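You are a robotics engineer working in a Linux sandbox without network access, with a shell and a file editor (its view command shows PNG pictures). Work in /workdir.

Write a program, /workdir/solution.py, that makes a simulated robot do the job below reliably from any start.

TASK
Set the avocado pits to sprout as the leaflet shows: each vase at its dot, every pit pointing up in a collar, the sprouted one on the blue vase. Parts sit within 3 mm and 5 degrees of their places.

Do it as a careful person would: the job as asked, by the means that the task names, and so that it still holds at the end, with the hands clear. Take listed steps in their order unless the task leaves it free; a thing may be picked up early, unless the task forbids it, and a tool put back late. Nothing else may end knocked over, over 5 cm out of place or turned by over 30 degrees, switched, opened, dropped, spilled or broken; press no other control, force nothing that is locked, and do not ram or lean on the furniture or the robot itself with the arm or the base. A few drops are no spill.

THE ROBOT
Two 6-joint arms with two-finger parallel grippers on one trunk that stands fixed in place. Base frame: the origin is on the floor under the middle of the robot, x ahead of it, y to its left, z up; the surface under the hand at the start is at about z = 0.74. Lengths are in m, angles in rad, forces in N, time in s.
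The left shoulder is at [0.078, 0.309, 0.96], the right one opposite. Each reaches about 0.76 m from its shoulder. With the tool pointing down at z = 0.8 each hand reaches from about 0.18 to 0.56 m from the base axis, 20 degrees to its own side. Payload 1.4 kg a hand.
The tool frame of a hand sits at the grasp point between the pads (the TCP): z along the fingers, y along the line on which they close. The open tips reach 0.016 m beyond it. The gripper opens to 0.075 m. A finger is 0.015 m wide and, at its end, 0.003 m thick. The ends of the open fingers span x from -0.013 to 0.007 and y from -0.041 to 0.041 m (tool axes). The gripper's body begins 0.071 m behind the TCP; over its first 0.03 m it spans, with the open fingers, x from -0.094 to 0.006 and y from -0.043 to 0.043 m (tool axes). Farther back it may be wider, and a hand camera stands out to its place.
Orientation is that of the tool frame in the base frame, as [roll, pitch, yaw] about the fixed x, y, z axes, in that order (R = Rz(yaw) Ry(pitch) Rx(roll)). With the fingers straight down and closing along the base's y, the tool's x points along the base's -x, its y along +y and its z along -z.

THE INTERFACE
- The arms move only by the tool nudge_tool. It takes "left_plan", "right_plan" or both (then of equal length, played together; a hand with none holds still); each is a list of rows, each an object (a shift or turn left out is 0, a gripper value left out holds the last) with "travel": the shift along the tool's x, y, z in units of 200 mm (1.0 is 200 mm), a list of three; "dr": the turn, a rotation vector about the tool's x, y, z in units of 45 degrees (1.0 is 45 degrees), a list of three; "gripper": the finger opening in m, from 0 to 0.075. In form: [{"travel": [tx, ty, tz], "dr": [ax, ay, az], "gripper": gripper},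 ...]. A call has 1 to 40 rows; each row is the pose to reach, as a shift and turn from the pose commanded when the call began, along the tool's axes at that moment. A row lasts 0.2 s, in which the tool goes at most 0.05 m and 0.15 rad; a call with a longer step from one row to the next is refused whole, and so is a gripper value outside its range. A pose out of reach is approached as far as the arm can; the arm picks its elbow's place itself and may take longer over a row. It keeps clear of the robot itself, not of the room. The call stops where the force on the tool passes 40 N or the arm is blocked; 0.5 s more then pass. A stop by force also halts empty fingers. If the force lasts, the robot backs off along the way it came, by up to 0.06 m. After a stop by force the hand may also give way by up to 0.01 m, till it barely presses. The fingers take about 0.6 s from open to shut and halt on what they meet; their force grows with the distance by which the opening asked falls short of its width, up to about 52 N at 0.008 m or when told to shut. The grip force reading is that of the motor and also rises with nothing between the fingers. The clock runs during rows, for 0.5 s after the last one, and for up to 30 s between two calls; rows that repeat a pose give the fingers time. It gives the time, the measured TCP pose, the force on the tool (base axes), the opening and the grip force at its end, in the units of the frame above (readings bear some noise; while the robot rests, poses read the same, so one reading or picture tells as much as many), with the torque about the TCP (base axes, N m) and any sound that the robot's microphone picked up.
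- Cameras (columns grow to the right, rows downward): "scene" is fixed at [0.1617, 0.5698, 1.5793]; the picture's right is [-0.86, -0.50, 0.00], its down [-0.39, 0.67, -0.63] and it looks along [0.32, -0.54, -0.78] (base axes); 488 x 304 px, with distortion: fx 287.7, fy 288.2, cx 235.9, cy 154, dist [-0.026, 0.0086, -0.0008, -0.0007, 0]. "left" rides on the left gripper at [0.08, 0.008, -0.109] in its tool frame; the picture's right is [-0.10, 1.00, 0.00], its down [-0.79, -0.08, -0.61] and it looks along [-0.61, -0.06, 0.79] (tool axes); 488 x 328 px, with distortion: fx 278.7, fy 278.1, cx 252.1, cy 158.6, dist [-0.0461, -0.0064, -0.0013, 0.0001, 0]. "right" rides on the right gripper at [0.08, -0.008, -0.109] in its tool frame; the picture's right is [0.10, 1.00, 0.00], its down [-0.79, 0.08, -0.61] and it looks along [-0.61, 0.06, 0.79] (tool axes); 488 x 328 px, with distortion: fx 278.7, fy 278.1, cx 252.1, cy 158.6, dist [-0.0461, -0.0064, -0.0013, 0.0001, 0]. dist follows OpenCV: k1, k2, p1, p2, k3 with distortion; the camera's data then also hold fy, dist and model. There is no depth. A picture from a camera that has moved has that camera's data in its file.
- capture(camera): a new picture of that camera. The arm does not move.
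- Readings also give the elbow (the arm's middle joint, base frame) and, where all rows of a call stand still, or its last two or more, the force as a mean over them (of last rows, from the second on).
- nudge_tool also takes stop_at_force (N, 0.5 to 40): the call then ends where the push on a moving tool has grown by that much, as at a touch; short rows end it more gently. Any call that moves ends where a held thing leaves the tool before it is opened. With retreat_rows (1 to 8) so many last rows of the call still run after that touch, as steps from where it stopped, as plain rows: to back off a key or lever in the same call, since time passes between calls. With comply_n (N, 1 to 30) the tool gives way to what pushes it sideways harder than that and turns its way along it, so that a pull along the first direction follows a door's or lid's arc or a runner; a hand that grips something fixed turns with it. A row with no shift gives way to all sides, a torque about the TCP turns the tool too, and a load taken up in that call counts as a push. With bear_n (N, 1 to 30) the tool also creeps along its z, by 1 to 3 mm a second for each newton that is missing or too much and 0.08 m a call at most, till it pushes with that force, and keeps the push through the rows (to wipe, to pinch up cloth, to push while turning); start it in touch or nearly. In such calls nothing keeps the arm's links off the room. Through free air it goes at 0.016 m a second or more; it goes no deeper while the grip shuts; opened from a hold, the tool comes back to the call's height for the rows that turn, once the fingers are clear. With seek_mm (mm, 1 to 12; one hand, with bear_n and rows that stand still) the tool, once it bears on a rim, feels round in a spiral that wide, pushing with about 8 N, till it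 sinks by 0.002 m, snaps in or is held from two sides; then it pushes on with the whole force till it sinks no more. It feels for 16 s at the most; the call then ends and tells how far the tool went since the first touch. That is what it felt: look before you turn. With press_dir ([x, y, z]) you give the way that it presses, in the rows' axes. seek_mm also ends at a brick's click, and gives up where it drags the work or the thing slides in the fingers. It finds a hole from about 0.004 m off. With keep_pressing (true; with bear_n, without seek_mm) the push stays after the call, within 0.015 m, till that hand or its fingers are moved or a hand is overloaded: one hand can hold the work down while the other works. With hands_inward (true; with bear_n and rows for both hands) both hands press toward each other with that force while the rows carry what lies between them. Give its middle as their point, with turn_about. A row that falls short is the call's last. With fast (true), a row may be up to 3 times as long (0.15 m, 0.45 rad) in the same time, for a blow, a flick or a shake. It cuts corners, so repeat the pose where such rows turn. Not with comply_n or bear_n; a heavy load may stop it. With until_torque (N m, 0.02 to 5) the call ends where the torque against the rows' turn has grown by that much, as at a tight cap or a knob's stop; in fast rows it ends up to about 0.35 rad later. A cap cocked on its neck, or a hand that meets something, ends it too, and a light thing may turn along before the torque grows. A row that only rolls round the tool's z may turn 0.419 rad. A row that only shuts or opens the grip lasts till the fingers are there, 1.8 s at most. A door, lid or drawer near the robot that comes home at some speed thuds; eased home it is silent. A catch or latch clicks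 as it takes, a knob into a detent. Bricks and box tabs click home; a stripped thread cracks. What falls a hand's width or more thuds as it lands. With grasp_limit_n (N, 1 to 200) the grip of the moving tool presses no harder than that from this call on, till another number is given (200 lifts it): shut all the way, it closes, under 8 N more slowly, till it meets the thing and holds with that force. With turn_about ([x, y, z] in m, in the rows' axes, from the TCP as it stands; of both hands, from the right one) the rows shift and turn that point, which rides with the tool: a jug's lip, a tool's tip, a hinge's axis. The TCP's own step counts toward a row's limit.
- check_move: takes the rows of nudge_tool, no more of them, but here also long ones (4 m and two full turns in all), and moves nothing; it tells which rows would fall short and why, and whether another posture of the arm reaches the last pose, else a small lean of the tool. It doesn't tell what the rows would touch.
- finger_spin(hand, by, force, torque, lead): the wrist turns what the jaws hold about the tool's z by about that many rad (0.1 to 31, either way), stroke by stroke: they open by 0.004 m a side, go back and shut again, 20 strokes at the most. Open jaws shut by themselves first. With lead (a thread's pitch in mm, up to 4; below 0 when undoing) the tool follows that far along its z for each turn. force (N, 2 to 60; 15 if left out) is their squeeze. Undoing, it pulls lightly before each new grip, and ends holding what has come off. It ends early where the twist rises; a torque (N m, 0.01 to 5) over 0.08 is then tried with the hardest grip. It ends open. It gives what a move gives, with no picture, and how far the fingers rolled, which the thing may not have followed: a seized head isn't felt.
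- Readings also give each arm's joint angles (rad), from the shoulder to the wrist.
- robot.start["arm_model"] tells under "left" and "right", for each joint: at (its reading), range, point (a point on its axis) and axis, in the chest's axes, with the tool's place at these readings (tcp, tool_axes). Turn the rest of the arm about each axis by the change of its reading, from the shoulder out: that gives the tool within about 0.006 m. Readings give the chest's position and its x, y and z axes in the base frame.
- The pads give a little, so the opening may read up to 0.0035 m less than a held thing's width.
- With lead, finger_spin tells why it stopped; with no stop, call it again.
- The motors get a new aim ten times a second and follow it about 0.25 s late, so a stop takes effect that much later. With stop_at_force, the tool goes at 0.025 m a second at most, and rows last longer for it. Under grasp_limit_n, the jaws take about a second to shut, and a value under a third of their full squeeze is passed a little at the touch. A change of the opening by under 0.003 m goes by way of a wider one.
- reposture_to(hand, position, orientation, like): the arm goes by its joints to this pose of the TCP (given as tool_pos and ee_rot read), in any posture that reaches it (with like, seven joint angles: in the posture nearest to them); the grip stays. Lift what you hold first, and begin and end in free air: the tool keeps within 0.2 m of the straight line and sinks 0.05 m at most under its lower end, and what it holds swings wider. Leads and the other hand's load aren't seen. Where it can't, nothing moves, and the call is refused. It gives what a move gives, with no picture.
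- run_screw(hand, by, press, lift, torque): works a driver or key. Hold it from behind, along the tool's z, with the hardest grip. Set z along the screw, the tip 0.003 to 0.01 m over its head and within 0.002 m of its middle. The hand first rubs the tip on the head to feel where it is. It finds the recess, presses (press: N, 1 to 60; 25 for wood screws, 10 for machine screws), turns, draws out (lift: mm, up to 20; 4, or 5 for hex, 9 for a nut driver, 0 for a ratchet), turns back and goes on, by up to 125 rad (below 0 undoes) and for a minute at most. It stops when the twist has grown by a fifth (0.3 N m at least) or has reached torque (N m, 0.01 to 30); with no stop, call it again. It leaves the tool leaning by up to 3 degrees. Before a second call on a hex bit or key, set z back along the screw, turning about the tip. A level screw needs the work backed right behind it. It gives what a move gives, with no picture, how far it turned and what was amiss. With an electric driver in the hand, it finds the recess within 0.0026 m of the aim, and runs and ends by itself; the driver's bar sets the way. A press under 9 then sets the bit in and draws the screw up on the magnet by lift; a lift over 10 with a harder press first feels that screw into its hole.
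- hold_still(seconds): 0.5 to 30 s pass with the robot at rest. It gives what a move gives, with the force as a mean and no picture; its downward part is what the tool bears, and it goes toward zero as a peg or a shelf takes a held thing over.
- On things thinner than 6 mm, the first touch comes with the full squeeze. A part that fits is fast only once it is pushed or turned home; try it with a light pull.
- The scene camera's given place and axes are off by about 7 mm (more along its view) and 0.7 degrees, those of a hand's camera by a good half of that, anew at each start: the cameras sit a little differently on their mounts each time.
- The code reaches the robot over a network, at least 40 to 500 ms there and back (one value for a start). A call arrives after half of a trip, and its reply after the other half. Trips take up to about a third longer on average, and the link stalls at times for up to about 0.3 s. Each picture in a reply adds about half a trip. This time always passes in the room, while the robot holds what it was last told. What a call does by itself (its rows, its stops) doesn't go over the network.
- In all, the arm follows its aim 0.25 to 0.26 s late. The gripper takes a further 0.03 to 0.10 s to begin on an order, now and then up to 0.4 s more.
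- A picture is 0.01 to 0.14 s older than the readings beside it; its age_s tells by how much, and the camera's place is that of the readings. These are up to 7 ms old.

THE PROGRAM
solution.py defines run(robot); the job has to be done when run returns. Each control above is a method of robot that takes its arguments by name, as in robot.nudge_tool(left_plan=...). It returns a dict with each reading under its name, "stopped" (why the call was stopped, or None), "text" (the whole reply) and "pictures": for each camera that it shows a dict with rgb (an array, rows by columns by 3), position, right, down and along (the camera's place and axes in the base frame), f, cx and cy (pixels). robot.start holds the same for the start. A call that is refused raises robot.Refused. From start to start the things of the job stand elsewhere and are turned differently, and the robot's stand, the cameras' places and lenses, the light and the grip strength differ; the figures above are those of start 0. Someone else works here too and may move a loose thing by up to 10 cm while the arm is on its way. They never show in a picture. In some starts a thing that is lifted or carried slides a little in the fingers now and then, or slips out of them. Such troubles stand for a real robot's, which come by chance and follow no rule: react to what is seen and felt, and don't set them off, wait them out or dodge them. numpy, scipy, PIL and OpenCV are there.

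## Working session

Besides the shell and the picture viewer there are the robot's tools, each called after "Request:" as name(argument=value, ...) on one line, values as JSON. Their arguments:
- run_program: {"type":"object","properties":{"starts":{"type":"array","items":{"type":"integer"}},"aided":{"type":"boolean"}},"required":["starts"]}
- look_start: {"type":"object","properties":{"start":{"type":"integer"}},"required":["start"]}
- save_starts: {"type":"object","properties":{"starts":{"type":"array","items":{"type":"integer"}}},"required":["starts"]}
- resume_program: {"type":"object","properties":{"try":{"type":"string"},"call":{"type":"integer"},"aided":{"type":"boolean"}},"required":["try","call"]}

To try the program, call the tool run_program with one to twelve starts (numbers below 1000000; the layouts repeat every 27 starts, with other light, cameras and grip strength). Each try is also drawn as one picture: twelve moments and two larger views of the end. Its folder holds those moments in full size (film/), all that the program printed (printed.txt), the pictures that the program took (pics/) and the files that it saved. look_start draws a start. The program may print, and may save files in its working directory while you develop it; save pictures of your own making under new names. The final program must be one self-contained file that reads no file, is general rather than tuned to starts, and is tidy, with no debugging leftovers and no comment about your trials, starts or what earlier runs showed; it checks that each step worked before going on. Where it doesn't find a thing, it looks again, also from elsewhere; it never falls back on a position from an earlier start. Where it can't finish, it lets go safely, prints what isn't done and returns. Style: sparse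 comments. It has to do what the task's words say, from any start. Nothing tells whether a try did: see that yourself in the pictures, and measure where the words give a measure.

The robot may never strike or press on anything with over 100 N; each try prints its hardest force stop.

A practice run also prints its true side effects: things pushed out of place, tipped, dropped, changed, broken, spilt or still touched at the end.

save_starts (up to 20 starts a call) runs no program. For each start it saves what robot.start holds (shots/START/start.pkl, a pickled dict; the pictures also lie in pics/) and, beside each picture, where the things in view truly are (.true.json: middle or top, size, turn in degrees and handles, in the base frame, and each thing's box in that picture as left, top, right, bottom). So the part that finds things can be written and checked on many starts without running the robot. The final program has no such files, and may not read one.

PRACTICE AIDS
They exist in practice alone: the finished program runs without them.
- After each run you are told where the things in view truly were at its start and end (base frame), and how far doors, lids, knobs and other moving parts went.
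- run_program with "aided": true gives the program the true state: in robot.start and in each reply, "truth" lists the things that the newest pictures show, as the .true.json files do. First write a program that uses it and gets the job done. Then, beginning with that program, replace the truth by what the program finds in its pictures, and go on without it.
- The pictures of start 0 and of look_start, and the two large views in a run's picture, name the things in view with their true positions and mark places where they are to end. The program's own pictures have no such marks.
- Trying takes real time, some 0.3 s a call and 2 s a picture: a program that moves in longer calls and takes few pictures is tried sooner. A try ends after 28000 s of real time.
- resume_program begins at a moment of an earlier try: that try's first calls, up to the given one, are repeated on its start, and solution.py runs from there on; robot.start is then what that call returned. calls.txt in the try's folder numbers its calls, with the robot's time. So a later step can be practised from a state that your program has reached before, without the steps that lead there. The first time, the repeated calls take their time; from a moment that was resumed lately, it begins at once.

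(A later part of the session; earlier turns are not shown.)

```bash
cd /workdir/src; cat kin.py vision.py arm.py calib.py
```

```text
from functools import partial
import numpy as np
from scipy.spatial.transform import Rotation

HANDS = ('left', 'right')
SIDE = {'left': 1.0, 'right': -1.0}
UP = np.array([0.0, 0.0, 1.0])
WRIST_TO_TCP = np.array([0.044, 0.0, 0.1663])
UPPER, FORE, FORE_BEND, LINK = 0.264, np.hypot(0.06, 0.245), np.arctan2(0.06, 0.245), 0.074
Q_LOW = np.array([-2.5, -1.5, FORE_BEND, -1.536, -1.536, -2.059])
Q_HIGH = np.array([2.5, 2.05, 3.05, 1.536, 1.536, 2.059])


def unit(v):
    v = np.asarray(v, float)
    return v / (np.linalg.norm(v, axis=-1, keepdims=True) + 1e-12)


def rot(v):
    return Rotation.from_rotvec(np.asarray(v, float)).as_matrix()


def rotvec(R):
    return Rotation.from_matrix(R).as_rotvec()


def pose(R, p):
    T = np.zeros(np.broadcast_shapes(np.shape(R)[:-2], np.shape(p)[:-1]) + (4, 4))
    T[..., :3, :3], T[..., :3, 3], T[..., 3, 3] = R, p, 1
    return T


def inv(T):
    return pose(T[:3, :3].T, -T[:3, :3].T @ T[:3, 3])


def apply(T, pts):
    return np.asarray(pts, float) @ T[:3, :3].T + T[:3, 3]


def shifted(T, d):
    return pose(T[..., :3, :3], T[..., :3, 3] + d)


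def turn_about(k, a):
    i, j = (k + 1) % 3, (k + 2) % 3
    R = np.zeros(np.shape(a) + (3, 3))
    R[..., k, k], R[..., i, i], R[..., j, j], R[..., j, i], R[..., i, j] = 1, np.cos(a), np.cos(a), np.sin(a), -np.sin(a)
    return R


rx, ry, rz = [partial(turn_about, k) for k in range(3)]


def angle(a, b):
    return np.arctan2(np.linalg.norm(np.cross(a, b), axis=-1), np.sum(np.multiply(a, b), -1))


def between(A, B, n):
    """n poses on the straight way from A to B, ending at B."""
    t = np.arange(1, n + 1)[:, None] / n
    return pose(A[:3, :3] @ rot(t * rotvec(A[:3, :3].T @ B[:3, :3])), A[:3, 3] + t * (B[:3, 3] - A[:3, 3]))


def gap(A, B):
    """The shift and the turn from one pose to another."""
    return np.linalg.norm(B[:3, 3] - A[:3, 3]), np.linalg.norm(rotvec(A[:3, :3].T @ B[:3, :3]))


def arm_base(hand):
    return np.array([0.06, 0.3 * SIDE[hand], 0.96])


def joints_of(hand, read):
    """The six joint angles in a convention that is the same for both arms."""
    s = -SIDE[hand]
    return np.array([s * read[0], read[1], read[3], read[4], s * (read[5] - np.pi / 2), s * read[6]])


def chain(hand, q):
    """Joint points, joint axes and the tool pose; q may be a stack of postures."""
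    q0, q1, q2, q3, q4, q5 = np.moveaxis(q, -1, 0)
    R0 = rz(q0)
    base = arm_base(hand) + 0 * R0[..., 0]
    shoulder = base + 0.02 * R0[..., 0]
    elbow = shoulder + R0 @ ry(q1) @ [0, 0, UPPER]
    knuckle = elbow + R0 @ ry(q1 + q2) @ [-0.06, 0, 0.245]
    R4 = R0 @ ry(q1 + q2 + q3)
    wrist = knuckle + R4[..., 2] * LINK
    R = R4 @ rx(q4) @ rz(q5)
    points = np.stack([base, shoulder, elbow, knuckle, wrist, wrist], -2)
    axes = np.stack([R0[..., 2], R0[..., 1], R0[..., 1], R0[..., 1], R4[..., 0], R[..., 2]], -2)
    return points, axes, pose(R, wrist + R @ WRIST_TO_TCP)


def fk(hand, q):
    return chain(hand, q)[2]


def postures(hand, T):
    """Elbow-up joint angles for a stack of tool poses, and how far each lies inside the joints' ranges."""
    R = T[..., :3, :3]
    x, y, z = np.moveaxis(T[..., :3, 3] - R @ WRIST_TO_TCP - arm_base(hand), -1, 0)
    q0 = np.arctan2(y, x)
    M = rz(-q0) @ R
    q4 = -np.arcsin(np.clip(M[..., 1, 2], -1, 1))
    pitch = np.arctan2(M[..., 0, 2], M[..., 2, 2]) % (2 * np.pi)
    q5 = np.arctan2(M[..., 1, 0], M[..., 1, 1])
    r, z = np.hypot(x, y) - 0.02 - LINK * np.sin(pitch), z - LINK * np.cos(pitch)
    c = np.clip((r * r + z * z - UPPER ** 2 - FORE ** 2) / (2 * UPPER * FORE), -1, 1)
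    bend = np.arccos(c)
    q1 = np.arctan2(r, z) - np.arctan2(FORE * np.sin(bend), UPPER + FORE * c)
    q2 = bend + FORE_BEND
    q = np.stack([q0, q1, q2, pitch - q1 - q2, q4, q5], -1)
    return q, np.minimum(q - Q_LOW, Q_HIGH - q)


def ik(hand, T):
    q, room = postures(hand, T)
    return q if room.min() > 1e-6 else None


def tool_axes(heading, lean, roll=0.0):
    """Tool orientation that leans from straight down toward a heading, then rolls about the fingers."""
    return rz(heading) @ ry(np.pi - lean) @ rz(roll)
import cv2
from scipy.ndimage import gaussian_filter1d
from kin import *

RNG = np.random.default_rng(0)


def ramp(v, zero, one):
    return np.clip((v - zero) / (one - zero), 0, 1)


# By the logarithms of red over green, of green over blue, and of the brightness.
TINTS = {
    'slate': lambda a, b, light: ramp(a + b, 0.55, 0.35) * ramp(light, 0.6, 0.42),
    'stone': lambda a, b, light: ramp(light, 0.3, 0.55) * ramp(a + b, 0.12, 0.2) * ramp(a + b, 0.58, 0.46),
    'orange': lambda a, b, light: ramp(a, 0.34, 0.5),
    'green': lambda a, b, light: ramp(b - 2.2 * a, 0.18, 0.36) * ramp(b, 0.08, 0.2) * ramp(light, 0.7, 0.5),
    'blue': lambda a, b, light: ramp(0.4 * np.clip(a, 0, 0.15) - b, 0.04, 0.15),
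    'collar': lambda a, b, light: ramp(light, 0.15, 0.4) * ramp(b, 0.22, 0.12),
    'pit': lambda a, b, light: ramp(a, 0.27, 0.37) * ramp(1.9 * a - b, 0.05, 0.15) * ramp(a, 0.6, 0.5),
}


def twist(x, centre=(0, 0, 0)):
    """The rigid motion that turns by x[:3] about a centre and shifts by x[3:]."""
    R = rot(x[:3])
    return pose(R, centre - R @ centre + x[3:])


def camera_pose(pic):
    u, _, vt = np.linalg.svd(np.array([pic['right'], pic['down'], pic['along']], float).T)
    return pose(u @ vt, pic['position'])


class View:
    """A picture with its camera's pose, and the depth of the gripper where that hides the scene."""

    def __init__(self, pic, C):
        self.C = C
        self.focal = np.array([pic['f'], pic.get('fy', pic['f'])])
        self.middle = np.array([pic['cx'], pic['cy']])
        self.dist = np.array(pic.get('dist', np.zeros(5)), float)
        self.rgb = cv2.GaussianBlur(np.asarray(pic['rgb'], np.float32), (0, 0), 0.7)
        self.size = np.array(self.rgb.shape[1::-1])
        self.near = np.full(self.rgb.shape[:2], np.inf, np.float32)
        self.slate, self.tints = np.array([90.0, 87.0, 77.0]), {}

    def local_to_pixel(self, X):
        xy = X[..., :2] / np.maximum(X[..., 2:], 1e-3)
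        x, y = xy[..., 0], xy[..., 1]
        k1, k2, p1, p2, _ = self.dist
        r = np.minimum(x * x + y * y, 2.0)
        d = 1 + k1 * r + k2 * r * r
        bent = [x * d + 2 * p1 * x * y + p2 * (r + 2 * x * x), y * d + p1 * (r + 2 * y * y) + 2 * p2 * x * y]
        return np.stack(bent, -1) * self.focal + self.middle

    def local(self, P):
        return (np.asarray(P) - self.C[:3, 3]) @ self.C[:3, :3]

    def project(self, P):
        return self.local_to_pixel(self.local(P))

    def ray(self, uv):
        X = np.append((np.asarray(uv) - self.middle) / self.focal, 1.0)
        for _ in range(4):
            X[:2] += (uv - self.local_to_pixel(X)) / self.focal
        return unit(self.C[:3, :3] @ X)

    def sample(self, image, uv):
        uv = np.asarray(uv, np.float32)
        flat = uv.ndim == 2
        out = cv2.remap(image, uv[:, None] if flat else uv, None, cv2.INTER_LINEAR, borderMode=cv2.BORDER_REPLICATE)
        return out[:, 0] if flat else out

    def shows(self, P, border=2):
        X = self.local(P)
        uv = self.local_to_pixel(X)
        inside = (X[..., 2] > 0.03) & np.all((uv >= border) & (uv <= self.size - 1 - border), -1)
        ij = np.clip(np.round(uv), 0, self.size - 1).astype(int)
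        return inside & (X[..., 2] < self.near[ij[..., 1], ij[..., 0]])

    def colour(self, name):
        """How much each pixel looks like a part, judged against the colour of the slate board."""
        if name not in self.tints:
            red, light, blue = np.moveaxis(np.log((self.rgb + 3) / (self.slate + 3)), 2, 0)
            self.tints[name] = TINTS[name](red - light, light - blue, light).astype(np.float32)
        return self.tints[name]

    def balance(self, slate):
        self.slate, self.tints = slate, {}

    def hide(self, X):
        """Marks the surface through these points, given in the camera's frame, as hiding what is behind it."""
        ij = np.round(self.local_to_pixel(X)).astype(int)
        ok = (X[:, 2] > 0.02) & np.all((ij >= 0) & (ij < self.size), 1)
        self.near[:] = np.inf
        np.minimum.at(self.near, (ij[ok, 1], ij[ok, 0]), X[ok, 2])
        self.near = cv2.erode(self.near, np.ones((7, 7), np.uint8))


class Edges:
    """Points on a model's edges, each with the line across which its edge is sought in a view.

    P are the points, tangent the edges' directions. shade is +1 where the picture should get brighter toward
    `outward`, -1 where darker and 0 where unknown; tint weighs a colour map that should end at the edge;
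    blur is over 1 for edges that are less sure than most.
    """

    def __init__(self, view, P, tangent, outward, shade=0.0, tint=0.0, colour=None, blur=1.0):
        keep = view.shows(P)
        self.view, self.colour, self.P = view, colour, P[keep]
        self.shade = np.broadcast_to(shade, len(P))[keep]
        self.tint = np.broadcast_to(tint, len(P))[keep]
        self.blur = np.broadcast_to(blur, len(P))[keep]
        self.uv = view.project(self.P)
        flow = np.stack([view.project(self.P + 1e-5 * e) - self.uv for e in np.eye(3)], -1) / 1e-5
        along = unit(np.einsum('nij,nj->ni', flow, tangent[keep]))
        normal = np.stack([-along[:, 1], along[:, 0]], 1)
        pull = np.einsum('ni,nij->nj', normal, flow)
        sign = np.where(np.sum(pull * outward[keep], 1) < 0, -1.0, 1.0)[:, None]
        self.along, self.normal, self.pull = along, normal * sign, pull * sign
        self.J = None

    def moved_about(self, centre):
        """Pixels that each edge moves for a twist about the centre."""
        return np.hstack([np.cross(self.P - centre, self.pull), self.pull])

    def profiles(self, offsets):
        """Edge contrast, and the merit of an edge, at each offset along each line."""
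        def read(image, across, aside=0.0):
            at = self.uv[:, None] + (offsets + across)[:, None] * self.normal[:, None] + aside * self.along[:, None]
            return self.view.sample(image, at)

        a, b, c, d = [read(self.view.rgb, i, j) for i in (-0.7, 0.7) for j in (-0.7, 0.7)]
        step, skew = (c + d - a - b) / 2, (b + d - a - c) / 2
        contrast = np.linalg.norm(step, axis=2)
        light = np.linalg.norm(a + b + c + d, axis=2) / 4 + 40
        merit = np.maximum(contrast - np.linalg.norm(skew, axis=2) - 1, 0) / light
        merit = merit ** 2 / (merit ** 2 + 0.04 ** 2) * (1 + np.minimum(merit, 0.3)) / 1.3
        merit[step.sum(2) * self.shade[:, None] < 0] = 0
        if self.colour is not None:
            drop = read(self.colour, -2.0) - read(self.colour, 2.5)
            merit *= np.clip(1 + self.tint[:, None] * (drop - 0.3), 0, 1.5)
        return contrast, merit


def coarse_search(edges, cov, gap):
    """The step, within the Gaussian (gap, cov), that lays the edges best on the picture's."""
    J = np.vstack([e.J for e in edges])
    L = np.linalg.cholesky(cov)
    _, strength, basis = np.linalg.svd(J @ L / np.sqrt(len(J)), full_matrices=False)
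    L = L @ basis[strength > 0.25].T
    A, start = J @ L, J @ gap
    spread = np.sqrt(np.mean(np.sum(A * A, 1)))
    if spread < 0.7:
        return gap
    reach = int(min(3.5 * spread + 4, 60))
    table = np.vstack([e.profiles(np.arange(-reach, reach + 1.0))[1] for e in edges])
    table -= np.median(table, axis=1, keepdims=True)
    rows = np.arange(len(J)) * table.shape[1]
    mean, root = np.zeros(A.shape[1]), 1.3 * np.eye(A.shape[1])
    for _ in range(9):
        blur = max(0.25 * np.sqrt(np.mean(np.sum((A @ root) ** 2, 1))), 0.7)
        soft = gaussian_filter1d(table, blur, axis=1, mode='constant').ravel() * np.sqrt(blur)
        Z = mean + RNG.standard_normal((1200, len(mean))) @ root.T
        at = np.clip(Z @ A.T + start + reach + 0.5, 0, 2 * reach).astype(int)
        score = soft[at + rows].mean(1) - 0.002 * np.sum(Z * Z, 1)
        best = Z[np.argsort(-score)[:50]]
        mean = best[:25].mean(0)
        root = np.linalg.cholesky(1.3 * np.cov(best.T).reshape(len(mean), -1) + 1e-9 * np.eye(len(mean)))
    return gap + L @ mean


def nearest_edges(e, window):
    """For each line the offset of the best edge near it, and that edge's merit."""
    offsets = np.arange(-2 * window - 0.5, 2 * window + 0.6, 0.5)
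    contrast, merit = e.profiles(offsets)
    before, here, after = contrast[:, :-2], contrast[:, 1:-1], contrast[:, 2:]
    merit = merit[:, 1:-1] * ((here >= before) & (here > after))
    k = np.argmax(merit * np.exp(-0.5 * (offsets[1:-1] / window) ** 2), 1)
    pick = np.arange(len(k)), k
    shift = 0.25 * (before[pick] - after[pick]) / np.minimum(before[pick] - 2 * here[pick] + after[pick], -1e-6)
    return offsets[k + 1] + np.clip(shift, -0.5, 0.5), np.minimum(merit[pick], 1)


class Fit:
    """Fits the parameters x of a model, known as a Gaussian, to pictures. model(x) gives a list of Edges."""

    def __init__(self, model, prior, cov, search=True):
        self.x, self.cov, self.support, self.count = prior.copy(), cov, 0.0, 0
        info = np.linalg.inv(cov)
        for stage, window in enumerate([None, 2.5, 1.5, 1.0, 1.0][0 if search else 1:]):
            edges = [e for e in model(self.x) if len(e.P)]
            self.count = sum(len(e.P) for e in edges)
            if self.count < 12:
                self.support = 0.0
                return
            if window is None:
                self.x = self.x + coarse_search(edges, cov, prior - self.x)
                continue
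            J = np.vstack([e.J for e in edges])
            offset, merit = np.hstack([nearest_edges(e, window) for e in edges])
            blur, step = np.concatenate([e.blur for e in edges]), np.zeros(len(prior))
            for _ in range(4):
                miss = offset - J @ step
                weight = merit / (1 + (miss / (0.45 * window * blur)) ** 2) ** 2 / 0.6 ** 2 / blur ** 3.5
                H = info + J.T @ (J * weight[:, None])
                step = np.linalg.solve(H, J.T @ (weight * offset) + info @ (prior - self.x))
            self.x, self.cov = self.x + step, np.linalg.inv(H)
            agree = np.minimum(merit / 0.5, 1) * np.exp(-0.5 * ((offset - J @ step) / 0.7) ** 2 / blur)
            self.support = float(agree.mean())
            self.edges, self.agree, self.miss = edges, agree, offset - J @ step


def polyline(points, spacing):
    """Points and tangents along a chain of straight pieces."""
    P, tangent = [], []
    for a, b in zip(np.asarray(points, float)[:-1], np.asarray(points, float)[1:]):
        n = max(int(round(np.linalg.norm(b - a) / spacing)), 1)
        P.append(a + (b - a) * (np.arange(n)[:, None] + 0.5) / n)
        tangent.append(np.tile(unit(b - a), (n, 1)))
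    return np.vstack(P), np.vstack(tangent)


def circle(n):
    """Radial and tangent directions round the z axis."""
    a = (np.arange(n) + 0.5) * 2 * np.pi / n
    return np.c_[np.cos(a), np.sin(a), 0 * a], np.c_[-np.sin(a), np.cos(a), 0 * a]


def fit_solid(solid, views, sd, others=(), frame=np.eye(3)):
    """Fits a solid's pose. sd holds the expected turns about, and shifts along, the frame's axes."""
    centre, n = solid.centre, len(views)
    to_world = np.kron(np.eye(2), frame)

    def model(x):
        out = []
        for k, view in enumerate(views):
            own = slice(6 + 3 * k, 9 + 3 * k)
            e = solid.moved(shifted(twist(to_world @ x[:6], centre), x[own])).edges(view, others)
            e.J = np.zeros((len(e.P), len(x)))
            e.J[:, :6], e.J[:, own] = e.moved_about(centre) @ to_world, e.pull
            out.append(e)
        return out

    # Several views never agree exactly, so each may shift a little by itself.
    spread = np.append(sd, np.full(3 * n, 0.0006 if n > 1 else 1e-5))
    fit = Fit(model, np.zeros(len(spread)), np.diag(spread ** 2))
    fit.solid = solid.moved(twist(to_world @ fit.x[:6], centre))
    return fit
from calib import *


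class Arm:
    """One arm, moved in terms of where its tool really is."""

    def __init__(self, robot, hand):
        self.robot, self.hand = robot, hand
        self.errors, self.mount, self.slate = ERROR_MEAN.copy(), nominal_mount(hand), None
        self.q, self.swing, self.stopped = joints_of(hand, robot.start[hand + '_joint angles']), 0.0, None
        self.note(robot.start)
        self.aim = self.read

    def note(self, reply):
        hand, waist = self.hand, self.q[0]
        self.q = joints_of(hand, reply[hand + '_joint angles'])
        self.read = pose(Rotation.from_euler('xyz', reply[hand + '_ee_rot']).as_matrix(), reply[hand + '_tool_pos'])
        exact = ik(hand, self.read)
        if exact is not None and np.abs(exact - self.q).max() < 0.002:
            self.q = (self.q + exact) / 2
        self.swing = np.clip(self.swing + (self.q[0] - waist) / max(-self.errors[PLAY], 1e-4), -1, 1)
        self.width = reply[hand + '_width']
        self.force = np.array(reply.get(hand + '_mean force', reply[hand + '_contact_force']))

    @property
    def tool(self):
        return true_tool(self.hand, self.errors, self.q, self.swing)

    def joints_for(self, T):
        """The joint readings at which the tool really is at T."""
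        q = postures(self.hand, T)[0]
        turn = q[0] - postures(self.hand, self.tool)[0][0]
        swing = np.sign(turn) if abs(turn) > 0.0006 else self.swing
        for _ in range(3):
            q = postures(self.hand, fk(self.hand, q) @ inv(true_tool(self.hand, self.errors, q, swing)) @ T)[0]
        return np.clip(q, Q_LOW, Q_HIGH)

    def send(self, aims, opening=None, **options):
        """Plays a list of commanded poses; False if the robot stopped on the way."""
        for first in range(0, len(aims), 40):
            rows = []
            for T in aims[first:first + 40]:
                D = inv(self.aim) @ T
                rows.append({'travel': (D[:3, 3] / 0.2).tolist(), 'dr': (rotvec(D[:3, :3]) / (np.pi / 4)).tolist()})
                if opening is not None:
                    rows[-1]['gripper'] = float(opening)
            reply = self.robot.nudge_tool(**{self.hand + '_plan': rows}, **options)
            self.note(reply)
            self.stopped = reply['stopped']
            self.aim = self.read if self.stopped else T
            if self.stopped: print('    STOP', self.stopped, self.force, self.width)  #dbg
            if self.stopped:
                return False
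        return True

    def travel(self, poses, opening=None):
        """Goes through tool poses, by the joints."""
        way = [postures(self.hand, self.aim)[0], *map(self.joints_for, poses)]
        aims = []
        for a, b in zip(way[:-1], way[1:]):
            shift, turn = gap(fk(self.hand, a), fk(self.hand, b))
            n = int(max(np.abs(b - a).max() / 0.08, shift / 0.025, turn / 0.08)) + 2
            while True:
                part = fk(self.hand, a + (b - a) * (1 - np.cos(np.linspace(0, np.pi, n + 1)))[:, None] / 2)
                if np.all(np.array([gap(A, B) for A, B in zip(part[:-1], part[1:])]) < [0.045, 0.14]):
                    break
                n += 2
            aims += list(part[1:])
        return self.send(aims + aims[-1:], opening)

    def glide(self, aim, step=0.008, **options):
        """Goes straight to a commanded pose."""
        shift, turn = gap(self.aim, aim)
        return self.send([*between(self.aim, aim, int(max(shift / step, turn / 0.05)) + 1), aim], **options)

    def move(self, T, **options):
        """Takes the tool straight to T, allowing for the way that it now trails its command."""
        return self.glide(self.aim @ inv(fk(self.hand, self.q)) @ fk(self.hand, self.joints_for(T)), **options)

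    def settle(self, T, within, **options):
        """Moves to T, and again while the joints' friction leaves the tool short of it."""
        for _ in range(4):
            if gap(self.tool, T)[0] < within and gap(self.tool, T)[1] < 0.008:
                break
            if not self.move(T, **options):
                return False
        return True

    def grip(self, opening, **options):
        return self.send([self.aim] * 3, opening, **options)

    def look(self):
        return self.view(self.robot.capture(camera=self.hand)['pictures'][self.hand])

    def view(self, pic):
        view = View(pic, self.tool @ self.mount)
        view.pic, view.hand, view.q, view.swing, view.width = pic, self.hand, self.q, self.swing, self.width
        self.prepare(view)
        return view

    def prepare(self, view):
        view.hide(apply(inv(self.mount), gripper_skin(view.width)))
        if self.slate is not None:
            view.balance(self.slate)
from shapes import *

MOUNT_SD = np.array([0.006, 0.006, 0.006, 0.003, 0.003, 0.006])
# An arm's errors: its foot's twist, the joints' zeros, their sag under load, the waist's play, the flange's twist.
FOOT, ZERO, SAG, PLAY, FLANGE = slice(0, 6), slice(6, 12), slice(12, 16), 16, slice(17, 23)
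ERROR_SD = np.array([0.005] * 3 + [0.004] * 3 + [0.008] * 3 + [0.03] * 3 + [0.0005, 0.0005, 0.003, 0.003] + [0.001] +
                    [0.004] * 3 + [0.001] * 3)
ERROR_MEAN = np.zeros(23)
ERROR_MEAN[SAG], ERROR_MEAN[PLAY] = [0.0007, 0.0005, 0.006, 0.006], -0.002
SLOP_SD = np.array([0.0008] * 3 + [0.0003] * 3)


def gravity_torques(hand, q):
    points, axes, T = chain(hand, q)
    masses = np.array([0, 1.3, 1.0, 0.45, 0.35, 0.7])
    places = np.vstack([(points[:-1] + points[1:]) / 2, apply(T, [-0.04, 0, -0.1])])
    return np.array([np.cross(masses[j:] @ (places[j:] - points[j]), -9.8 * UP) @ axes[j] for j in range(1, 5)])


def true_tool(hand, errors, q, swing=0.0):
    """Where the tool really is at the joint readings q; swing is the way that the waist last turned."""
    bent = q + errors[ZERO]
    bent[1:5] += errors[SAG] * gravity_torques(hand, q)
    bent[0] += errors[PLAY] * swing
    return twist(errors[FOOT], arm_base(hand)) @ fk(hand, bent) @ twist(errors[FLANGE])


def find_mount(hand, shots):
    """The camera's pose on the tool, from the fingers' outlines in its views."""
    views = [(View(shot.pic, np.eye(4)), shot.width) for shot in shots]

    def model(x):
        out = []
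        for view, width in views:
            view.C = nominal_mount(hand) @ twist(x)
            e = Edges(view, *finger_outline(width), shade=1.0)
            e.J = -e.moved_about(view.C[:3, 3]) @ np.kron(np.eye(2), view.C[:3, :3])
            out.append(e)
        return out

    fit = max((Fit(model, np.zeros(6), np.diag(MOUNT_SD ** 2)) for _ in range(3)), key=lambda f: f.support)
    return nominal_mount(hand) @ twist(fit.x), fit.support


class Calibration:
    """Both arms' errors, estimated together with the places of the board and the block."""
    BOARD, BLOCK = slice(46, 49), slice(49, 52)

    def __init__(self, mounts, board):
        self.mounts, self.with_block = mounts, False
        self.x = np.concatenate([ERROR_MEAN, ERROR_MEAN, board, board])
        self.cov = np.diag(np.concatenate([ERROR_SD, ERROR_SD, [0.025, 0.025, 0.06], [0.005, 0.005, 0.03]]) ** 2)

    board = property(lambda self: Board.at(self.x[self.BOARD]))
    block = property(lambda self: Block.at(self.x[self.BLOCK]))

    @staticmethod
    def span(hand):
        return slice(0, 23) if hand == 'left' else slice(23, 46)

    def errors(self, hand):
        return self.x[self.span(hand)]

    def add_block(self, place):
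        self.x[self.BLOCK], self.with_block = place, True
        self.cov[:49, :49] *= 4

    def camera(self, view, errors):
        return true_tool(view.hand, errors, view.q, view.swing) @ self.mounts[view.hand]

    def fit(self, view, others=()):
        span = self.span(view.hand)
        prior = np.append(self.x, np.zeros(6))
        cov = np.diag(np.append(np.zeros(52), SLOP_SD ** 2))
        cov[:52, :52] = self.cov
        C, *moved = [self.camera(view, self.x[span] + 1e-5 * e) for e in np.eye(24, 23, -1)]
        A = np.array([np.append(rotvec(M[:3, :3] @ C[:3, :3].T), M[:3, 3] - C[:3, 3]) for M in moved]).T / 1e-5

        def model(x):
            C = self.camera(view, x[span])
            view.C = twist(x[52:], C[:3, 3]) @ C
            slabs = [Board.at(x[self.BOARD]), Block.at(x[self.BLOCK])][:1 + self.with_block]
            out = [slab.edges(view, [*slabs[k + 1:], *others]) for k, slab in enumerate(slabs)]
            for e, slab, own in zip(out, slabs, (self.BOARD, self.BLOCK)):
                e.J = np.zeros((len(e.P), 58))
                e.J[:, 52:] = -e.moved_about(C[:3, 3])
                e.J[:, span] = e.J[:, 52:] @ A
                e.J[:, own] = e.moved_about(slab.centre)[:, [3, 4, 2]]
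            return out

        best = None
        for _ in range(4):
            fit = Fit(model, prior, cov)
            if best is None or fit.support > best.support:
                best = fit
            if best.support > 0.72:
                break
        model(best.x)
        return best

    def learn(self, views, others=()):
        """Takes in each view that fits, and gives how well they fit."""
        supports = []
        for view in views:
            fit = self.fit(view, others)
            supports.append(fit.support)
            if fit.support > 0.5:
                self.x, self.cov = fit.x[:52], fit.cov[:52, :52]
        for view in views:
            view.C = self.camera(view, self.errors(view.hand))
        return np.array(supports)
```

```bash
cd /workdir/src; cat shapes.py parts.py find.py
```

```text
from scipy.ndimage import distance_transform_edt, map_coordinates
from vision import *

TABLE_Z, BOARD_Z, BLOCK_Z = 0.740, 0.752, 0.782
BOARD_SIZE, BLOCK_SIZE = np.array([0.66, 0.30, 0.012]), np.array([0.29, 0.084, 0.03])
SOCKET_PITCH, SOCKET_RADIUS, SOCKET_DEPTH = 0.095, 0.0244, 0.015
LEAFLET_SIZE, LEAFLET_LEAN = np.array([0.42, 0.3, 0.006]), np.radians(30)
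OPEN = 0.075

# A finger by its height along the tool's z: its back edge's x and its thickness.
FINGER_Z = np.array([-0.055, -0.046, -0.033, -0.020, -0.013, 0.0, 0.016])
FINGER_BACK = np.array([-0.094, -0.094, -0.060, -0.038, -0.029, -0.016, -0.001])
FINGER_THICK = np.array([0.024, 0.021, 0.015, 0.010, 0.007, 0.005, 0.003])
FINGER_FRONT = 0.008


def nominal_mount(hand):
    s = SIDE[hand]
    z = unit([-0.608, -0.0597 * s, 0.7917])
    x = np.array([-0.0977 * s, 0.9952, 0.0])
    x = unit(x - z * (x @ z))
    return pose(np.c_[x, np.cross(z, x), z], [0.08, 0.008 * s, -0.109])


def finger_outline(width):
    """The fingers' edges that the hand camera sees against the room, in the tool frame."""
    pieces = [([(7.9, 1.3, 16), (8.2, 6.5, -13.5), (8.2, 19.2, -44)], 1)]
    if width > 0.03:
        pieces.append(([(0, -0.7, 15), (-14.7, -0.8, 0), (-32.9, 0.4, -20)], -1))
    out = []
    for side in (1, -1):
        for points, facing in pieces:
            P, tangent = polyline((np.array(points) / 1000 + [0, width / 2, 0]) * [1, side, 1], 0.0025)
            out.append((P, tangent, np.tile([0.0, side * facing, 0.0], (len(P), 1))))
        tip = [[0.0065, side * (width / 2 + 0.0005), 0.016]] * 2
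        out.append((np.array(tip), np.array([[0, 1.0, 0]] * 2), np.array([UP] * 2)))
    return [np.vstack(column) for column in zip(*out)]


def finger_skin(spacing):
    """Points on the inner, front and outer faces of the finger on the +y side, when shut."""
    P = []
    for z in np.append(np.arange(FINGER_Z[0], FINGER_Z[-1], spacing), FINGER_Z[-1]):
        back, thick = np.interp(z, FINGER_Z, FINGER_BACK), np.interp(z, FINGER_Z, FINGER_THICK)
        ring = [(back, 0, z), (FINGER_FRONT, 0, z), (FINGER_FRONT, thick, z), (back, 0.8 * thick, z)]
        P += [polyline(ring, spacing)[0], ring]
    return np.vstack(P)


FINE_FINGER = finger_skin(0.001)
PALM_FACE = np.array([(x, y, z) for y in np.arange(-0.05, 0.05, 0.0007) for x, z in
                      [(0.006, z) for z in np.arange(-0.09, -0.053, 0.0007)] +
                      [(x, -0.055) for x in np.arange(-0.012, 0.006, 0.0007)]])
FINGER_ROOT = np.array([(x, y, z) for y in np.arange(0, 0.025, 0.0007) for x, z in
                        [(x, -0.062) for x in np.arange(-0.05, 0.008, 0.0007)] +
                        [(0.008, z) for z in np.arange(-0.062, -0.04, 0.0007)]])


def gripper_skin(width):
    finger = np.vstack([FINE_FINGER, FINGER_ROOT]) + [0, width / 2, 0]
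    return np.vstack([finger, finger * [1, -1, 1], PALM_FACE])


class Box:
    tint = None

    def __init__(self, T, size):
        self.T, self.size = T, np.asarray(size, float)

    centre = property(lambda self: self.T[:3, 3])
    bound = property(lambda self: np.linalg.norm(self.size) / 2)

    def moved(self, T):
        return type(self)(T @ self.T, self.size)

    def local(self, P):
        return (P - self.centre) @ self.T[:3, :3]

    def distance(self, P):
        d = np.abs(self.local(P)) - self.size / 2
        return np.linalg.norm(np.maximum(d, 0), axis=-1) + np.minimum(d.max(-1), 0)

    def sides(self, trim, spacing):
        """Points, tangents and outward directions along each edge of the top."""
        a, b, c = self.size / 2
        for normal, half, reach in [((1, 0, 0), b, a), ((-1, 0, 0), b, a), ((0, 1, 0), a, b), ((0, -1, 0), a, b)]:
            middle, along = np.array(normal) * reach + c * UP, np.cross(UP, normal) * (half - trim)
            P, tangent = polyline(apply(self.T, [middle - along, middle + along]), spacing)
            yield P, tangent, np.tile(self.T[:3, :3] @ normal, (len(P), 1))

    def edges(self, view, others=()):
        eye = view.C[:3, 3]
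        P, tangent, outward, shade = [np.concatenate(column) for column in zip(*self.outline(eye))]
        free = view.shows(P)
        free[free] = in_sight(P[free], eye, others, 0.002)
        colour = view.colour(self.tint) if self.tint else None
        return Edges(view, P[free], tangent[free], outward[free], shade[free], 3.0, colour)


class Board(Box):
    tint = 'slate'

    @classmethod
    def at(cls, place):
        return cls(pose(rz(place[2]), [place[0], place[1], BOARD_Z - BOARD_SIZE[2] / 2]), BOARD_SIZE)

    def outline(self, eye):
        for P, tangent, outward in self.sides(0.02, 0.012):
            facing = (eye - P[0]) @ outward[0] > 0
            yield P - facing * self.size[2] * UP, tangent, outward, np.ones(len(P))


class Block(Box):
    """The vase block. Like the board's, its x axis runs from the robot's right to its left."""

    @classmethod
    def at(cls, place):
        return cls(pose(rz(place[2]), [place[0], place[1], BLOCK_Z - BLOCK_SIZE[2] / 2]), BLOCK_SIZE)

    def socket(self, k):
        return apply(self.T, [k * SOCKET_PITCH, 0, self.size[2] / 2 - SOCKET_DEPTH])

    def distance(self, P):
        X = self.local(P)
        off = X[..., 0] - SOCKET_PITCH * np.clip(np.round(X[..., 0] / SOCKET_PITCH), -1, 1)
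        hollow = np.minimum(SOCKET_RADIUS - np.hypot(off, X[..., 1]), X[..., 2] - self.size[2] / 2 + SOCKET_DEPTH)
        return np.maximum(super().distance(P), hollow)

    def outline(self, eye):
        for P, tangent, outward in self.sides(0.003, 0.007):
            yield P, tangent, outward, np.zeros(len(P))
        radial, tangent = [v @ self.T[:3, :3].T for v in circle(32)]
        for k in (-1, 0, 1):
            rim = self.socket(k) + SOCKET_DEPTH * self.T[:3, 2] + SOCKET_RADIUS * radial
            yield rim, tangent, radial, np.ones(len(rim))


class Leaflet(Box):
    @classmethod
    def at(cls, place):
        """The card whose lower edge has its middle at x, y and runs along the yaw."""
        R = rz(place[2]) @ rx(LEAFLET_LEAN - np.pi / 2)
        centre = np.array([place[0], place[1], TABLE_Z]) + R @ [0, -0.158, -LEAFLET_SIZE[2] / 2]
        return cls(pose(R, centre), LEAFLET_SIZE)

    def outline(self, eye):
        for P, tangent, outward in self.sides(0.005, 0.01):
            yield P, tangent, outward, np.zeros(len(P))

    def crossed(self, eye, P):
        """Which sight lines through these points meet the card."""
        a, b = self.local(eye), self.local(P)
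        reach = a[2] / (a[2] - b[..., 2:] + 1e-9)
        return (reach[..., 0] > 0) & np.all(np.abs(a + reach * (b - a))[..., :2] < self.size[:2] / 2 + 0.006, -1)


SIGHT_STEPS = np.concatenate([np.arange(0.002, 0.07, 0.002), np.arange(0.07, 0.4, 0.008)])


def in_sight(P, eye, solids, margin=0.0):
    """Which points the eye sees past the solids."""
    way = unit(eye - P)
    free = np.ones(len(P), bool)
    for solid in solids:
        to = solid.centre - P
        near = np.flatnonzero(free & (np.linalg.norm(np.cross(to, way), axis=1) < solid.bound + 0.003))
        if len(near):
            far = np.minimum(SIGHT_STEPS, np.linalg.norm(eye - P[near], axis=1, keepdims=True))
            depth = solid.distance(P[near, None] + far[..., None] * way[near, None])
            free[near] = np.all(depth > np.minimum(margin, 0.1 * far - 0.0006), axis=1)
    return free
from shapes import *


def upright(axis):
    """A rotation whose z is the axis."""
    return rot(np.cross(UP, axis) * angle(UP, axis) / max(np.hypot(*axis[:2]), 1e-9) if axis[2] > -0.99999 else
               [np.pi, 0, 0])


class Shape:
    """A body of revolution. Profiles are (radius, height over the foot) in mm: up the outside, down the inside.

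    rings are the creases that show as edges: radius, height, and the shade toward the outside (see Edges).
    """
    CELL, PAD = 0.0005, 0.03

    def __init__(self, kind, tint, outside, inside=(), rings=(), extra=()):
        self.kind, self.tint = kind, tint
        self.outside = np.array(outside, float) / 1000
        self.radius, self.height = self.outside.max(0)
        self.rings = [(r / 1000, z / 1000, shade) for r, z, shade in rings]
        self.profile = np.array([*outside, *extra, *inside], float) / 1000
        self.top = self.profile[:, 1].max()
        self.body = self.distance_table(np.array([*outside, *inside], float) / 1000)
        self.table = self.distance_table(self.profile) if len(extra) else self.body
        flat = np.c_[self.outside[:, 0], 0 * self.outside[:, 0], self.outside[:, 1]]
        P = polyline(flat, 0.0002)[0][:, ::2]
        self.curve = gaussian_filter1d(P, 1.2, axis=0, mode='nearest')
        slope = unit(np.gradient(gaussian_filter1d(P, 6.0 if kind == 'pit' else 1.5, axis=0, mode='nearest'), axis=0))
        self.normals = np.c_[slope[:, 1], -slope[:, 0]]
        self.skin = np.vstack([circle(max(int(r / 0.0012), 6))[0] * r + z * UP for r, z in
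                               [*self.outside[1:-1:3 if kind == 'pit' else 1], *P[::45], *np.array(extra).reshape(-1, 2) / 1000]])

    def distance_table(self, profile):
        ring = np.vstack([profile, profile[::-1] * [-1, 1]])
        mask = np.zeros(np.round(np.array([self.top + 2 * self.PAD, 4 * self.PAD]) / self.CELL * 4).astype(int), np.uint8)
        cv2.fillPoly(mask, [np.round((ring + [2 * self.PAD, self.PAD]) / self.CELL * 4).astype(np.int32)], 1)
        field = np.where(mask, 1 - distance_transform_edt(mask), distance_transform_edt(1 - mask)) * self.CELL / 4
        return field[::4, mask.shape[1] // 2::4].astype(np.float32)

    def distance(self, r, z, table):
        i, j = (z + self.PAD) / self.CELL, r / self.CELL
        a, b = np.clip(i, 0, table.shape[0] - 1), np.minimum(j, table.shape[1] - 1)
        near = table[(a + 0.5).astype(int), (b + 0.5).astype(int)]
        return near + 0.9 * self.CELL * np.hypot(i - a, j - b)

    def outline(self, eye, spacing):
        """Points, tangents, outward directions, shades and tints of the edges seen from an eye, in the shape's frame."""
        (r, z), (nr, nz) = self.curve.T, self.normals.T
        reach, turn = max(np.hypot(*eye[:2]), 1e-6), rz(np.arctan2(eye[1], eye[0]))
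        cos = (nr * r - nz * (eye[2] - z)) / (np.maximum(nr, 1e-6) * reach)
        out = []
        live = (np.minimum(cos[:-1], cos[1:]) < 1) & (np.maximum(cos[:-1], cos[1:]) > -1)
        for run in np.split(np.arange(len(live)), np.flatnonzero(np.diff(live)) + 1):
            if not live[run[0]]:
                continue
            k = np.arange(run[0], run[-1] + 2)
            phi = np.arccos(np.clip(cos[k], -1, 1))
            length = np.append(0, np.cumsum(np.sqrt(np.diff(r[k]) ** 2 + np.diff(z[k]) ** 2 + (r[k][1:] * np.diff(phi)) ** 2)))
            at = np.arange(spacing / 2, length[-1], spacing)
            a, R, Z, NR, NZ = [np.interp(at, length, v) for v in (phi, r[k], z[k], nr[k], nz[k])]
            for c, s in ((np.cos(a), np.sin(a)), (np.cos(a), -np.sin(a))):
                P, outward = np.c_[R * c, R * s, Z] @ turn.T, np.c_[NR * c, NR * s, NZ] @ turn.T
                out.append((P, unit(np.cross(outward, eye - P)), outward, np.zeros(len(P)), np.full(len(P), 0.6)))
        rim = np.vstack([np.ones((1, 3))] + [o[0] for o in out])
        for R, Z, shade in self.rings:
            radial, tangent = circle(int(2 * np.pi * R / spacing))
            P = radial * R + Z * UP
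            fresh = np.linalg.norm(P[:, None] - rim, axis=2).min(1) > 0.7 * spacing
            out.append((P[fresh], tangent[fresh], radial[fresh], np.full(fresh.sum(), shade), np.zeros(fresh.sum())))
        return [np.concatenate(column) for column in zip(*out)]


class Body:
    """A shape at a place: T has its origin at the foot and its z along the axis."""

    def __init__(self, shape, T):
        self.shape, self.T = shape, T

    foot = property(lambda self: self.T[:3, 3])
    axis = property(lambda self: self.T[:3, 2])
    centre = property(lambda self: self.foot + self.axis * self.shape.height / 2)
    bound = property(lambda self: np.hypot(self.shape.radius, self.shape.top - self.shape.height / 2))
    tilt = property(lambda self: angle(self.axis, UP))

    def moved(self, T):
        return Body(self.shape, T @ self.T)

    def distance(self, P, bare=False):
        d = P - self.foot
        z = d @ self.axis
        r = np.sqrt(np.maximum(np.einsum('...i,...i->...', d, d) - z * z, 0))
        return self.shape.distance(r, z, self.shape.body if bare else self.shape.table)

    def unhidden(self, P, eye):
        past = P[:, None] + unit(eye - P)[:, None] * np.arange(0.002, self.shape.height + 0.02, 0.002)[:, None]
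        return self.distance(past, True).min(1) > -0.0006

    def edges(self, view, others=()):
        eye, R = view.C[:3, 3], self.T[:3, :3]
        spacing = np.linalg.norm(eye - self.centre) / (130 if self.shape.kind == 'pit' else 70)
        X, tangent, outward, shade, tint = self.shape.outline(apply(inv(self.T), eye), spacing)
        P = apply(self.T, X)
        free = view.shows(P) & self.unhidden(P, eye)
        free[free] = in_sight(P[free], eye, others, 0.001)
        # The glaze mirrors the table along a vase's flanks, which blurs them and makes them seem thinner.
        flank = (self.shape.kind == 'vase') & (X[:, 2] < self.shape.height - 0.008)
        P = apply(self.T, X - 0.0003 * flank[:, None] * outward)
        return Edges(view, P[free], tangent[free] @ R.T, outward[free] @ R.T, shade[free], tint[free],
                     view.colour(self.shape.tint), np.where(flank, 2.0, 1.0)[free])

    def showing(self, view, others=()):
        """The share of the near side that the view can see, and how much of that has the right colour."""
        eye, P = view.C[:3, 3], apply(self.T, self.shape.skin)
        P = P[self.distance(P + 0.004 * unit(eye - P), True) > 0.001]
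        P = P[self.unhidden(P, eye) & (self.distance(P, True) < 0.001)]
        seen = P[view.shows(P)]
        seen = seen[in_sight(seen, eye, others, 0.001)]
        if len(seen) < 3:
            return 0.0, 0.0
        return len(seen) / len(P), float(view.sample(view.colour(self.shape.tint), view.project(seen)).mean())


def vase_shape(tint, h):
    lip = h - 0.6
    outside = [(0, 0), (22.5, 0), (23.5, 1), (23.5, h - 27), (21.2, h - 18), (19.5, h - 10), (19.7, lip), (16.5, lip)]
    return Shape('vase', tint, outside, [(16.5, h - 10), (20.5, h - 27), (20.5, 4), (0, 4)],
                 [(19.7, lip, 0), (16.5, lip, 1)])


def pit_shape(extra=()):
    c = np.cos(np.linspace(0, np.pi, 34))
    return Shape('pit', 'pit', np.c_[np.sqrt(1 - c * c) * np.polyval([1.35, -0.4, 3.77, 17.45], c), 22.25 * (1 - c)], extra=extra)


SHAPES = {
    'orange': vase_shape('orange', 70), 'green': vase_shape('green', 90), 'blue': vase_shape('blue', 110),
    'collar': Shape('collar', 'collar', [(0, 0), (14, 0), (14, 9), (27.2, 16), (27.2, 26), (23.4, 26)],
                    [(11.4, 14), (11.4, 0.2), (0, 0.2)], [(27.2, 26, 0), (23.4, 26, 0)]),
    'pit': pit_shape(),
    'sprout': pit_shape([(3, 44.5), (5, 70), (13, 78), (13, 86), (0, 86)]),
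}
STAND = Shape('stand', None, [(0, 0), (15.5, 0), (15.5, 10), (11.5, 10)], [(11.5, 0.2), (0, 0.2)])
from scipy.ndimage import maximum_filter
from calib import *
from parts import *


def ground_grid(x, y, step, z):
    X, Y = np.meshgrid(np.arange(*x, step), np.arange(*y, step), indexing='ij')
    return np.stack([X, Y, np.full_like(X, z)], -1)


def best_places(field, grid, stencil, yaws, count):
    """Where and at which yaw a stencil, a function of its own x and y, matches a top-down map best."""
    step = grid[1, 0, 0] - grid[0, 0, 0]
    u = np.arange(-round(0.4 / step), round(0.4 / step) + 1) * step
    U = np.stack([*np.meshgrid(u, u, indexing='ij'), np.zeros((len(u), len(u)))], -1)
    scores = np.array([cv2.filter2D(field.astype(np.float32), -1, stencil(*np.moveaxis(U @ rz(yaw), 2, 0)[:2])
                                    .astype(np.float32), borderType=cv2.BORDER_CONSTANT) for yaw in yaws])
    peaks = np.argwhere(scores == maximum_filter(scores, 9))
    peaks = peaks[np.argsort(-scores[tuple(peaks.T)])[:count]]
    return [np.array([*grid[i, j, :2], yaws[k]]) for k, i, j in peaks]


def rectangle_stencil(size, band):
    def stencil(x, y):
        out = np.maximum(np.abs(x) - size[0] / 2, np.abs(y) - size[1] / 2)
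        return 1.0 * ((out < 0) & (out > -band)) - 1.0 * ((out >= 0) & (out < band))
    return stencil


def top_down(views, grid, name):
    """For each point how much the views show it in a colour, from -1 to 1; 0 where none shows it."""
    seen = [view.shows(grid) for view in views]
    values = [(2 * view.sample(view.colour(name), view.project(grid)) - 1) * mask for view, mask in zip(views, seen)]
    return np.sum(values, 0) / np.maximum(np.sum(seen, 0), 1)


def board_places(views, count):
    grid = ground_grid((0.15, 0.95), (-0.65, 0.75), 0.005, BOARD_Z)
    yaws = np.radians(np.arange(70, 111, 2))
    return best_places(top_down(views, grid, 'slate'), grid, rectangle_stencil(BOARD_SIZE, 0.04), yaws, count)


def block_places(views, count):
    def stencil(x, y):
        hole = np.hypot(x - SOCKET_PITCH * np.clip(np.round(x / SOCKET_PITCH), -1, 1), y) < SOCKET_RADIUS
        return np.where(hole, -0.3, rectangle_stencil(BLOCK_SIZE, 0.02)(x, y))

    grid = ground_grid((0.25, 0.9), (-0.5, 0.6), 0.004, BLOCK_Z)
    field = top_down(views, grid, 'stone') + 0.6
    return best_places(field * (field != 0.6), grid, stencil, np.radians(np.arange(40, 141, 2.5)), count)


def slate_colour(views, board):
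    P = apply(board.T, ground_grid((-0.29, 0.29), (-0.11, 0.11), 0.01, BOARD_SIZE[2] / 2).reshape(-1, 3))
    rgb = np.vstack([view.sample(view.rgb, view.project(P))[view.shows(P)] for view in views])
    dull = rgb[(np.log((rgb[:, 0] + 3) / (rgb[:, 2] + 3)) < 0.45) & (rgb[:, 1] < 150)]
    return np.median(dull, 0) if len(dull) else views[0].slate


def find_leaflet(views, board, others):
    fits = []
    for across in (-0.08, -0.04, 0.0, 0.04, 0.08, 0.12):
        for back in (0.185, 0.21):
            x, y, _ = apply(board.T, [across, -back, 0])
            guess = Leaflet.at([x, y, np.arctan2(board.T[1, 0], board.T[0, 0])])
            fits.append(fit_solid(guess, views, [0.003, 0.003, 0.05, 0.008, 0.015, 0.001], others))
    return max(fits, key=lambda fit: fit.support)


def best_views(body, views, others, count):
    """The views that show a body largest and from the most different sides."""
    worth = {view: body.showing(view, others)[0] ** 2 / np.linalg.norm(view.C[:3, 3] - body.centre) for view in views}
    chosen = []
    while len(chosen) < count and worth and max(worth.values()) > 0.3:
        chosen.append(max(worth, key=worth.get))
        del worth[chosen[-1]]
        for view in worth:
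            worth[view] *= ramp(angle(view.C[:3, 3] - body.centre, chosen[-1].C[:3, 3] - body.centre), -0.5, 0.5)
    return chosen


def judge(fit, views, others):
    """Adds to a body's fit its merit, which takes edges and colour together."""
    share, fill = np.array([fit.solid.showing(view, others) for view in views]).T
    fit.fill = float(share @ fill / max(share.sum(), 0.3))
    fit.merit = fit.support * float(ramp(fit.fill, 0.0, 0.4))
    return fit


def resting(shape, axis, xy, ground):
    """The shape with its middle over xy and its lowest point on the ground."""
    R = upright(np.asarray(axis, float))
    foot = np.append(xy, 0) - R[:, 2] * shape.height / 2
    return Body(shape, pose(R, [foot[0], foot[1], ground - (shape.skin @ R[2]).min()]))


def colour_peaks(shape, views, grid, leaflet, count):
    """The places on a grid of ground points where the views agree on the shape's colour."""
    votes = []
    for height in {0.02, max(0.02, shape.height / 2)}:
        P = grid + height * UP
        seen = [view.shows(P, 4) & ~leaflet.crossed(view.C[:3, 3], P) for view in views]
        hits = [view.sample(cv2.GaussianBlur(view.colour(shape.tint), (0, 0), 3), view.project(P)) * mask
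                for view, mask in zip(views, seen)]
        votes.append(cv2.GaussianBlur(np.sum(hits, 0) / (np.sum(seen, 0) + 0.7), (0, 0), 2))
    vote = np.max(votes, 0)
    peaks = np.argwhere((vote == maximum_filter(vote, 11)) & (vote > 0.12))
    return [grid[i, j] for i, j in peaks[np.argsort(-vote[tuple(peaks.T)])[:count]]]


def attitudes(shape):
    tilts = {'vase': [(90, 12), (50, 8)], 'collar': [(28, 6), (55, 8), (180, 1), (155, 5)], 'pit': [(95, 8), (45, 5)]}
    return [rz(2 * np.pi * k / n) @ ry(np.radians(tilt)) @ UP for tilt, n in tilts[shape.kind] for k in range(n)]


def identify(shape, place, views, others):
    """The best fit of a shape near a point on the ground, in any attitude."""
    def attempt(body, chosen, sd):
        return judge(fit_solid(body, chosen, sd, others), chosen, others)

    def polish(fit):
        chosen = best_views(fit.solid, views, others, 4)
        return attempt(fit.solid, chosen, [0.08] * 3 + [0.002] * 3) if chosen else fit

    guess = resting(shape, UP, place[:2], place[2] + 0.005 * (shape.kind == 'pit'))
    chosen = best_views(guess, views, others, 3)
    if not chosen:
        return None
    best = polish(attempt(guess, chosen, [0.04] * 3 + [0.007, 0.007, 0.004]))
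    if best.merit < SURE[shape.kind]:
        fits = [attempt(resting(shape, axis, place[:2], place[2]), chosen, [0.18] * 3 + [0.008, 0.008, 0.004])
                for axis in attitudes(shape)]
        best = max([best, *map(polish, sorted(fits, key=lambda fit: -fit.merit)[:3])], key=lambda fit: fit.merit)
    return best


SURE = {'vase': 0.6, 'collar': 0.62, 'pit': 0.8}


def leafiness(body, views):
    """How green the place is where a sprouted pit has its leaves."""
    P = apply(body.T, np.mgrid[-12:13:2, -12:13:2, 72:87:2].reshape(3, -1).T / 1000)
    scores = []
    for view in views:
        seen = view.shows(P)
        if seen.mean() > 0.8:
            scores.append(np.percentile(view.sample(view.colour('green'), view.project(P[seen])), 95))
    return float(np.mean(scores)) if scores else 0.0
```

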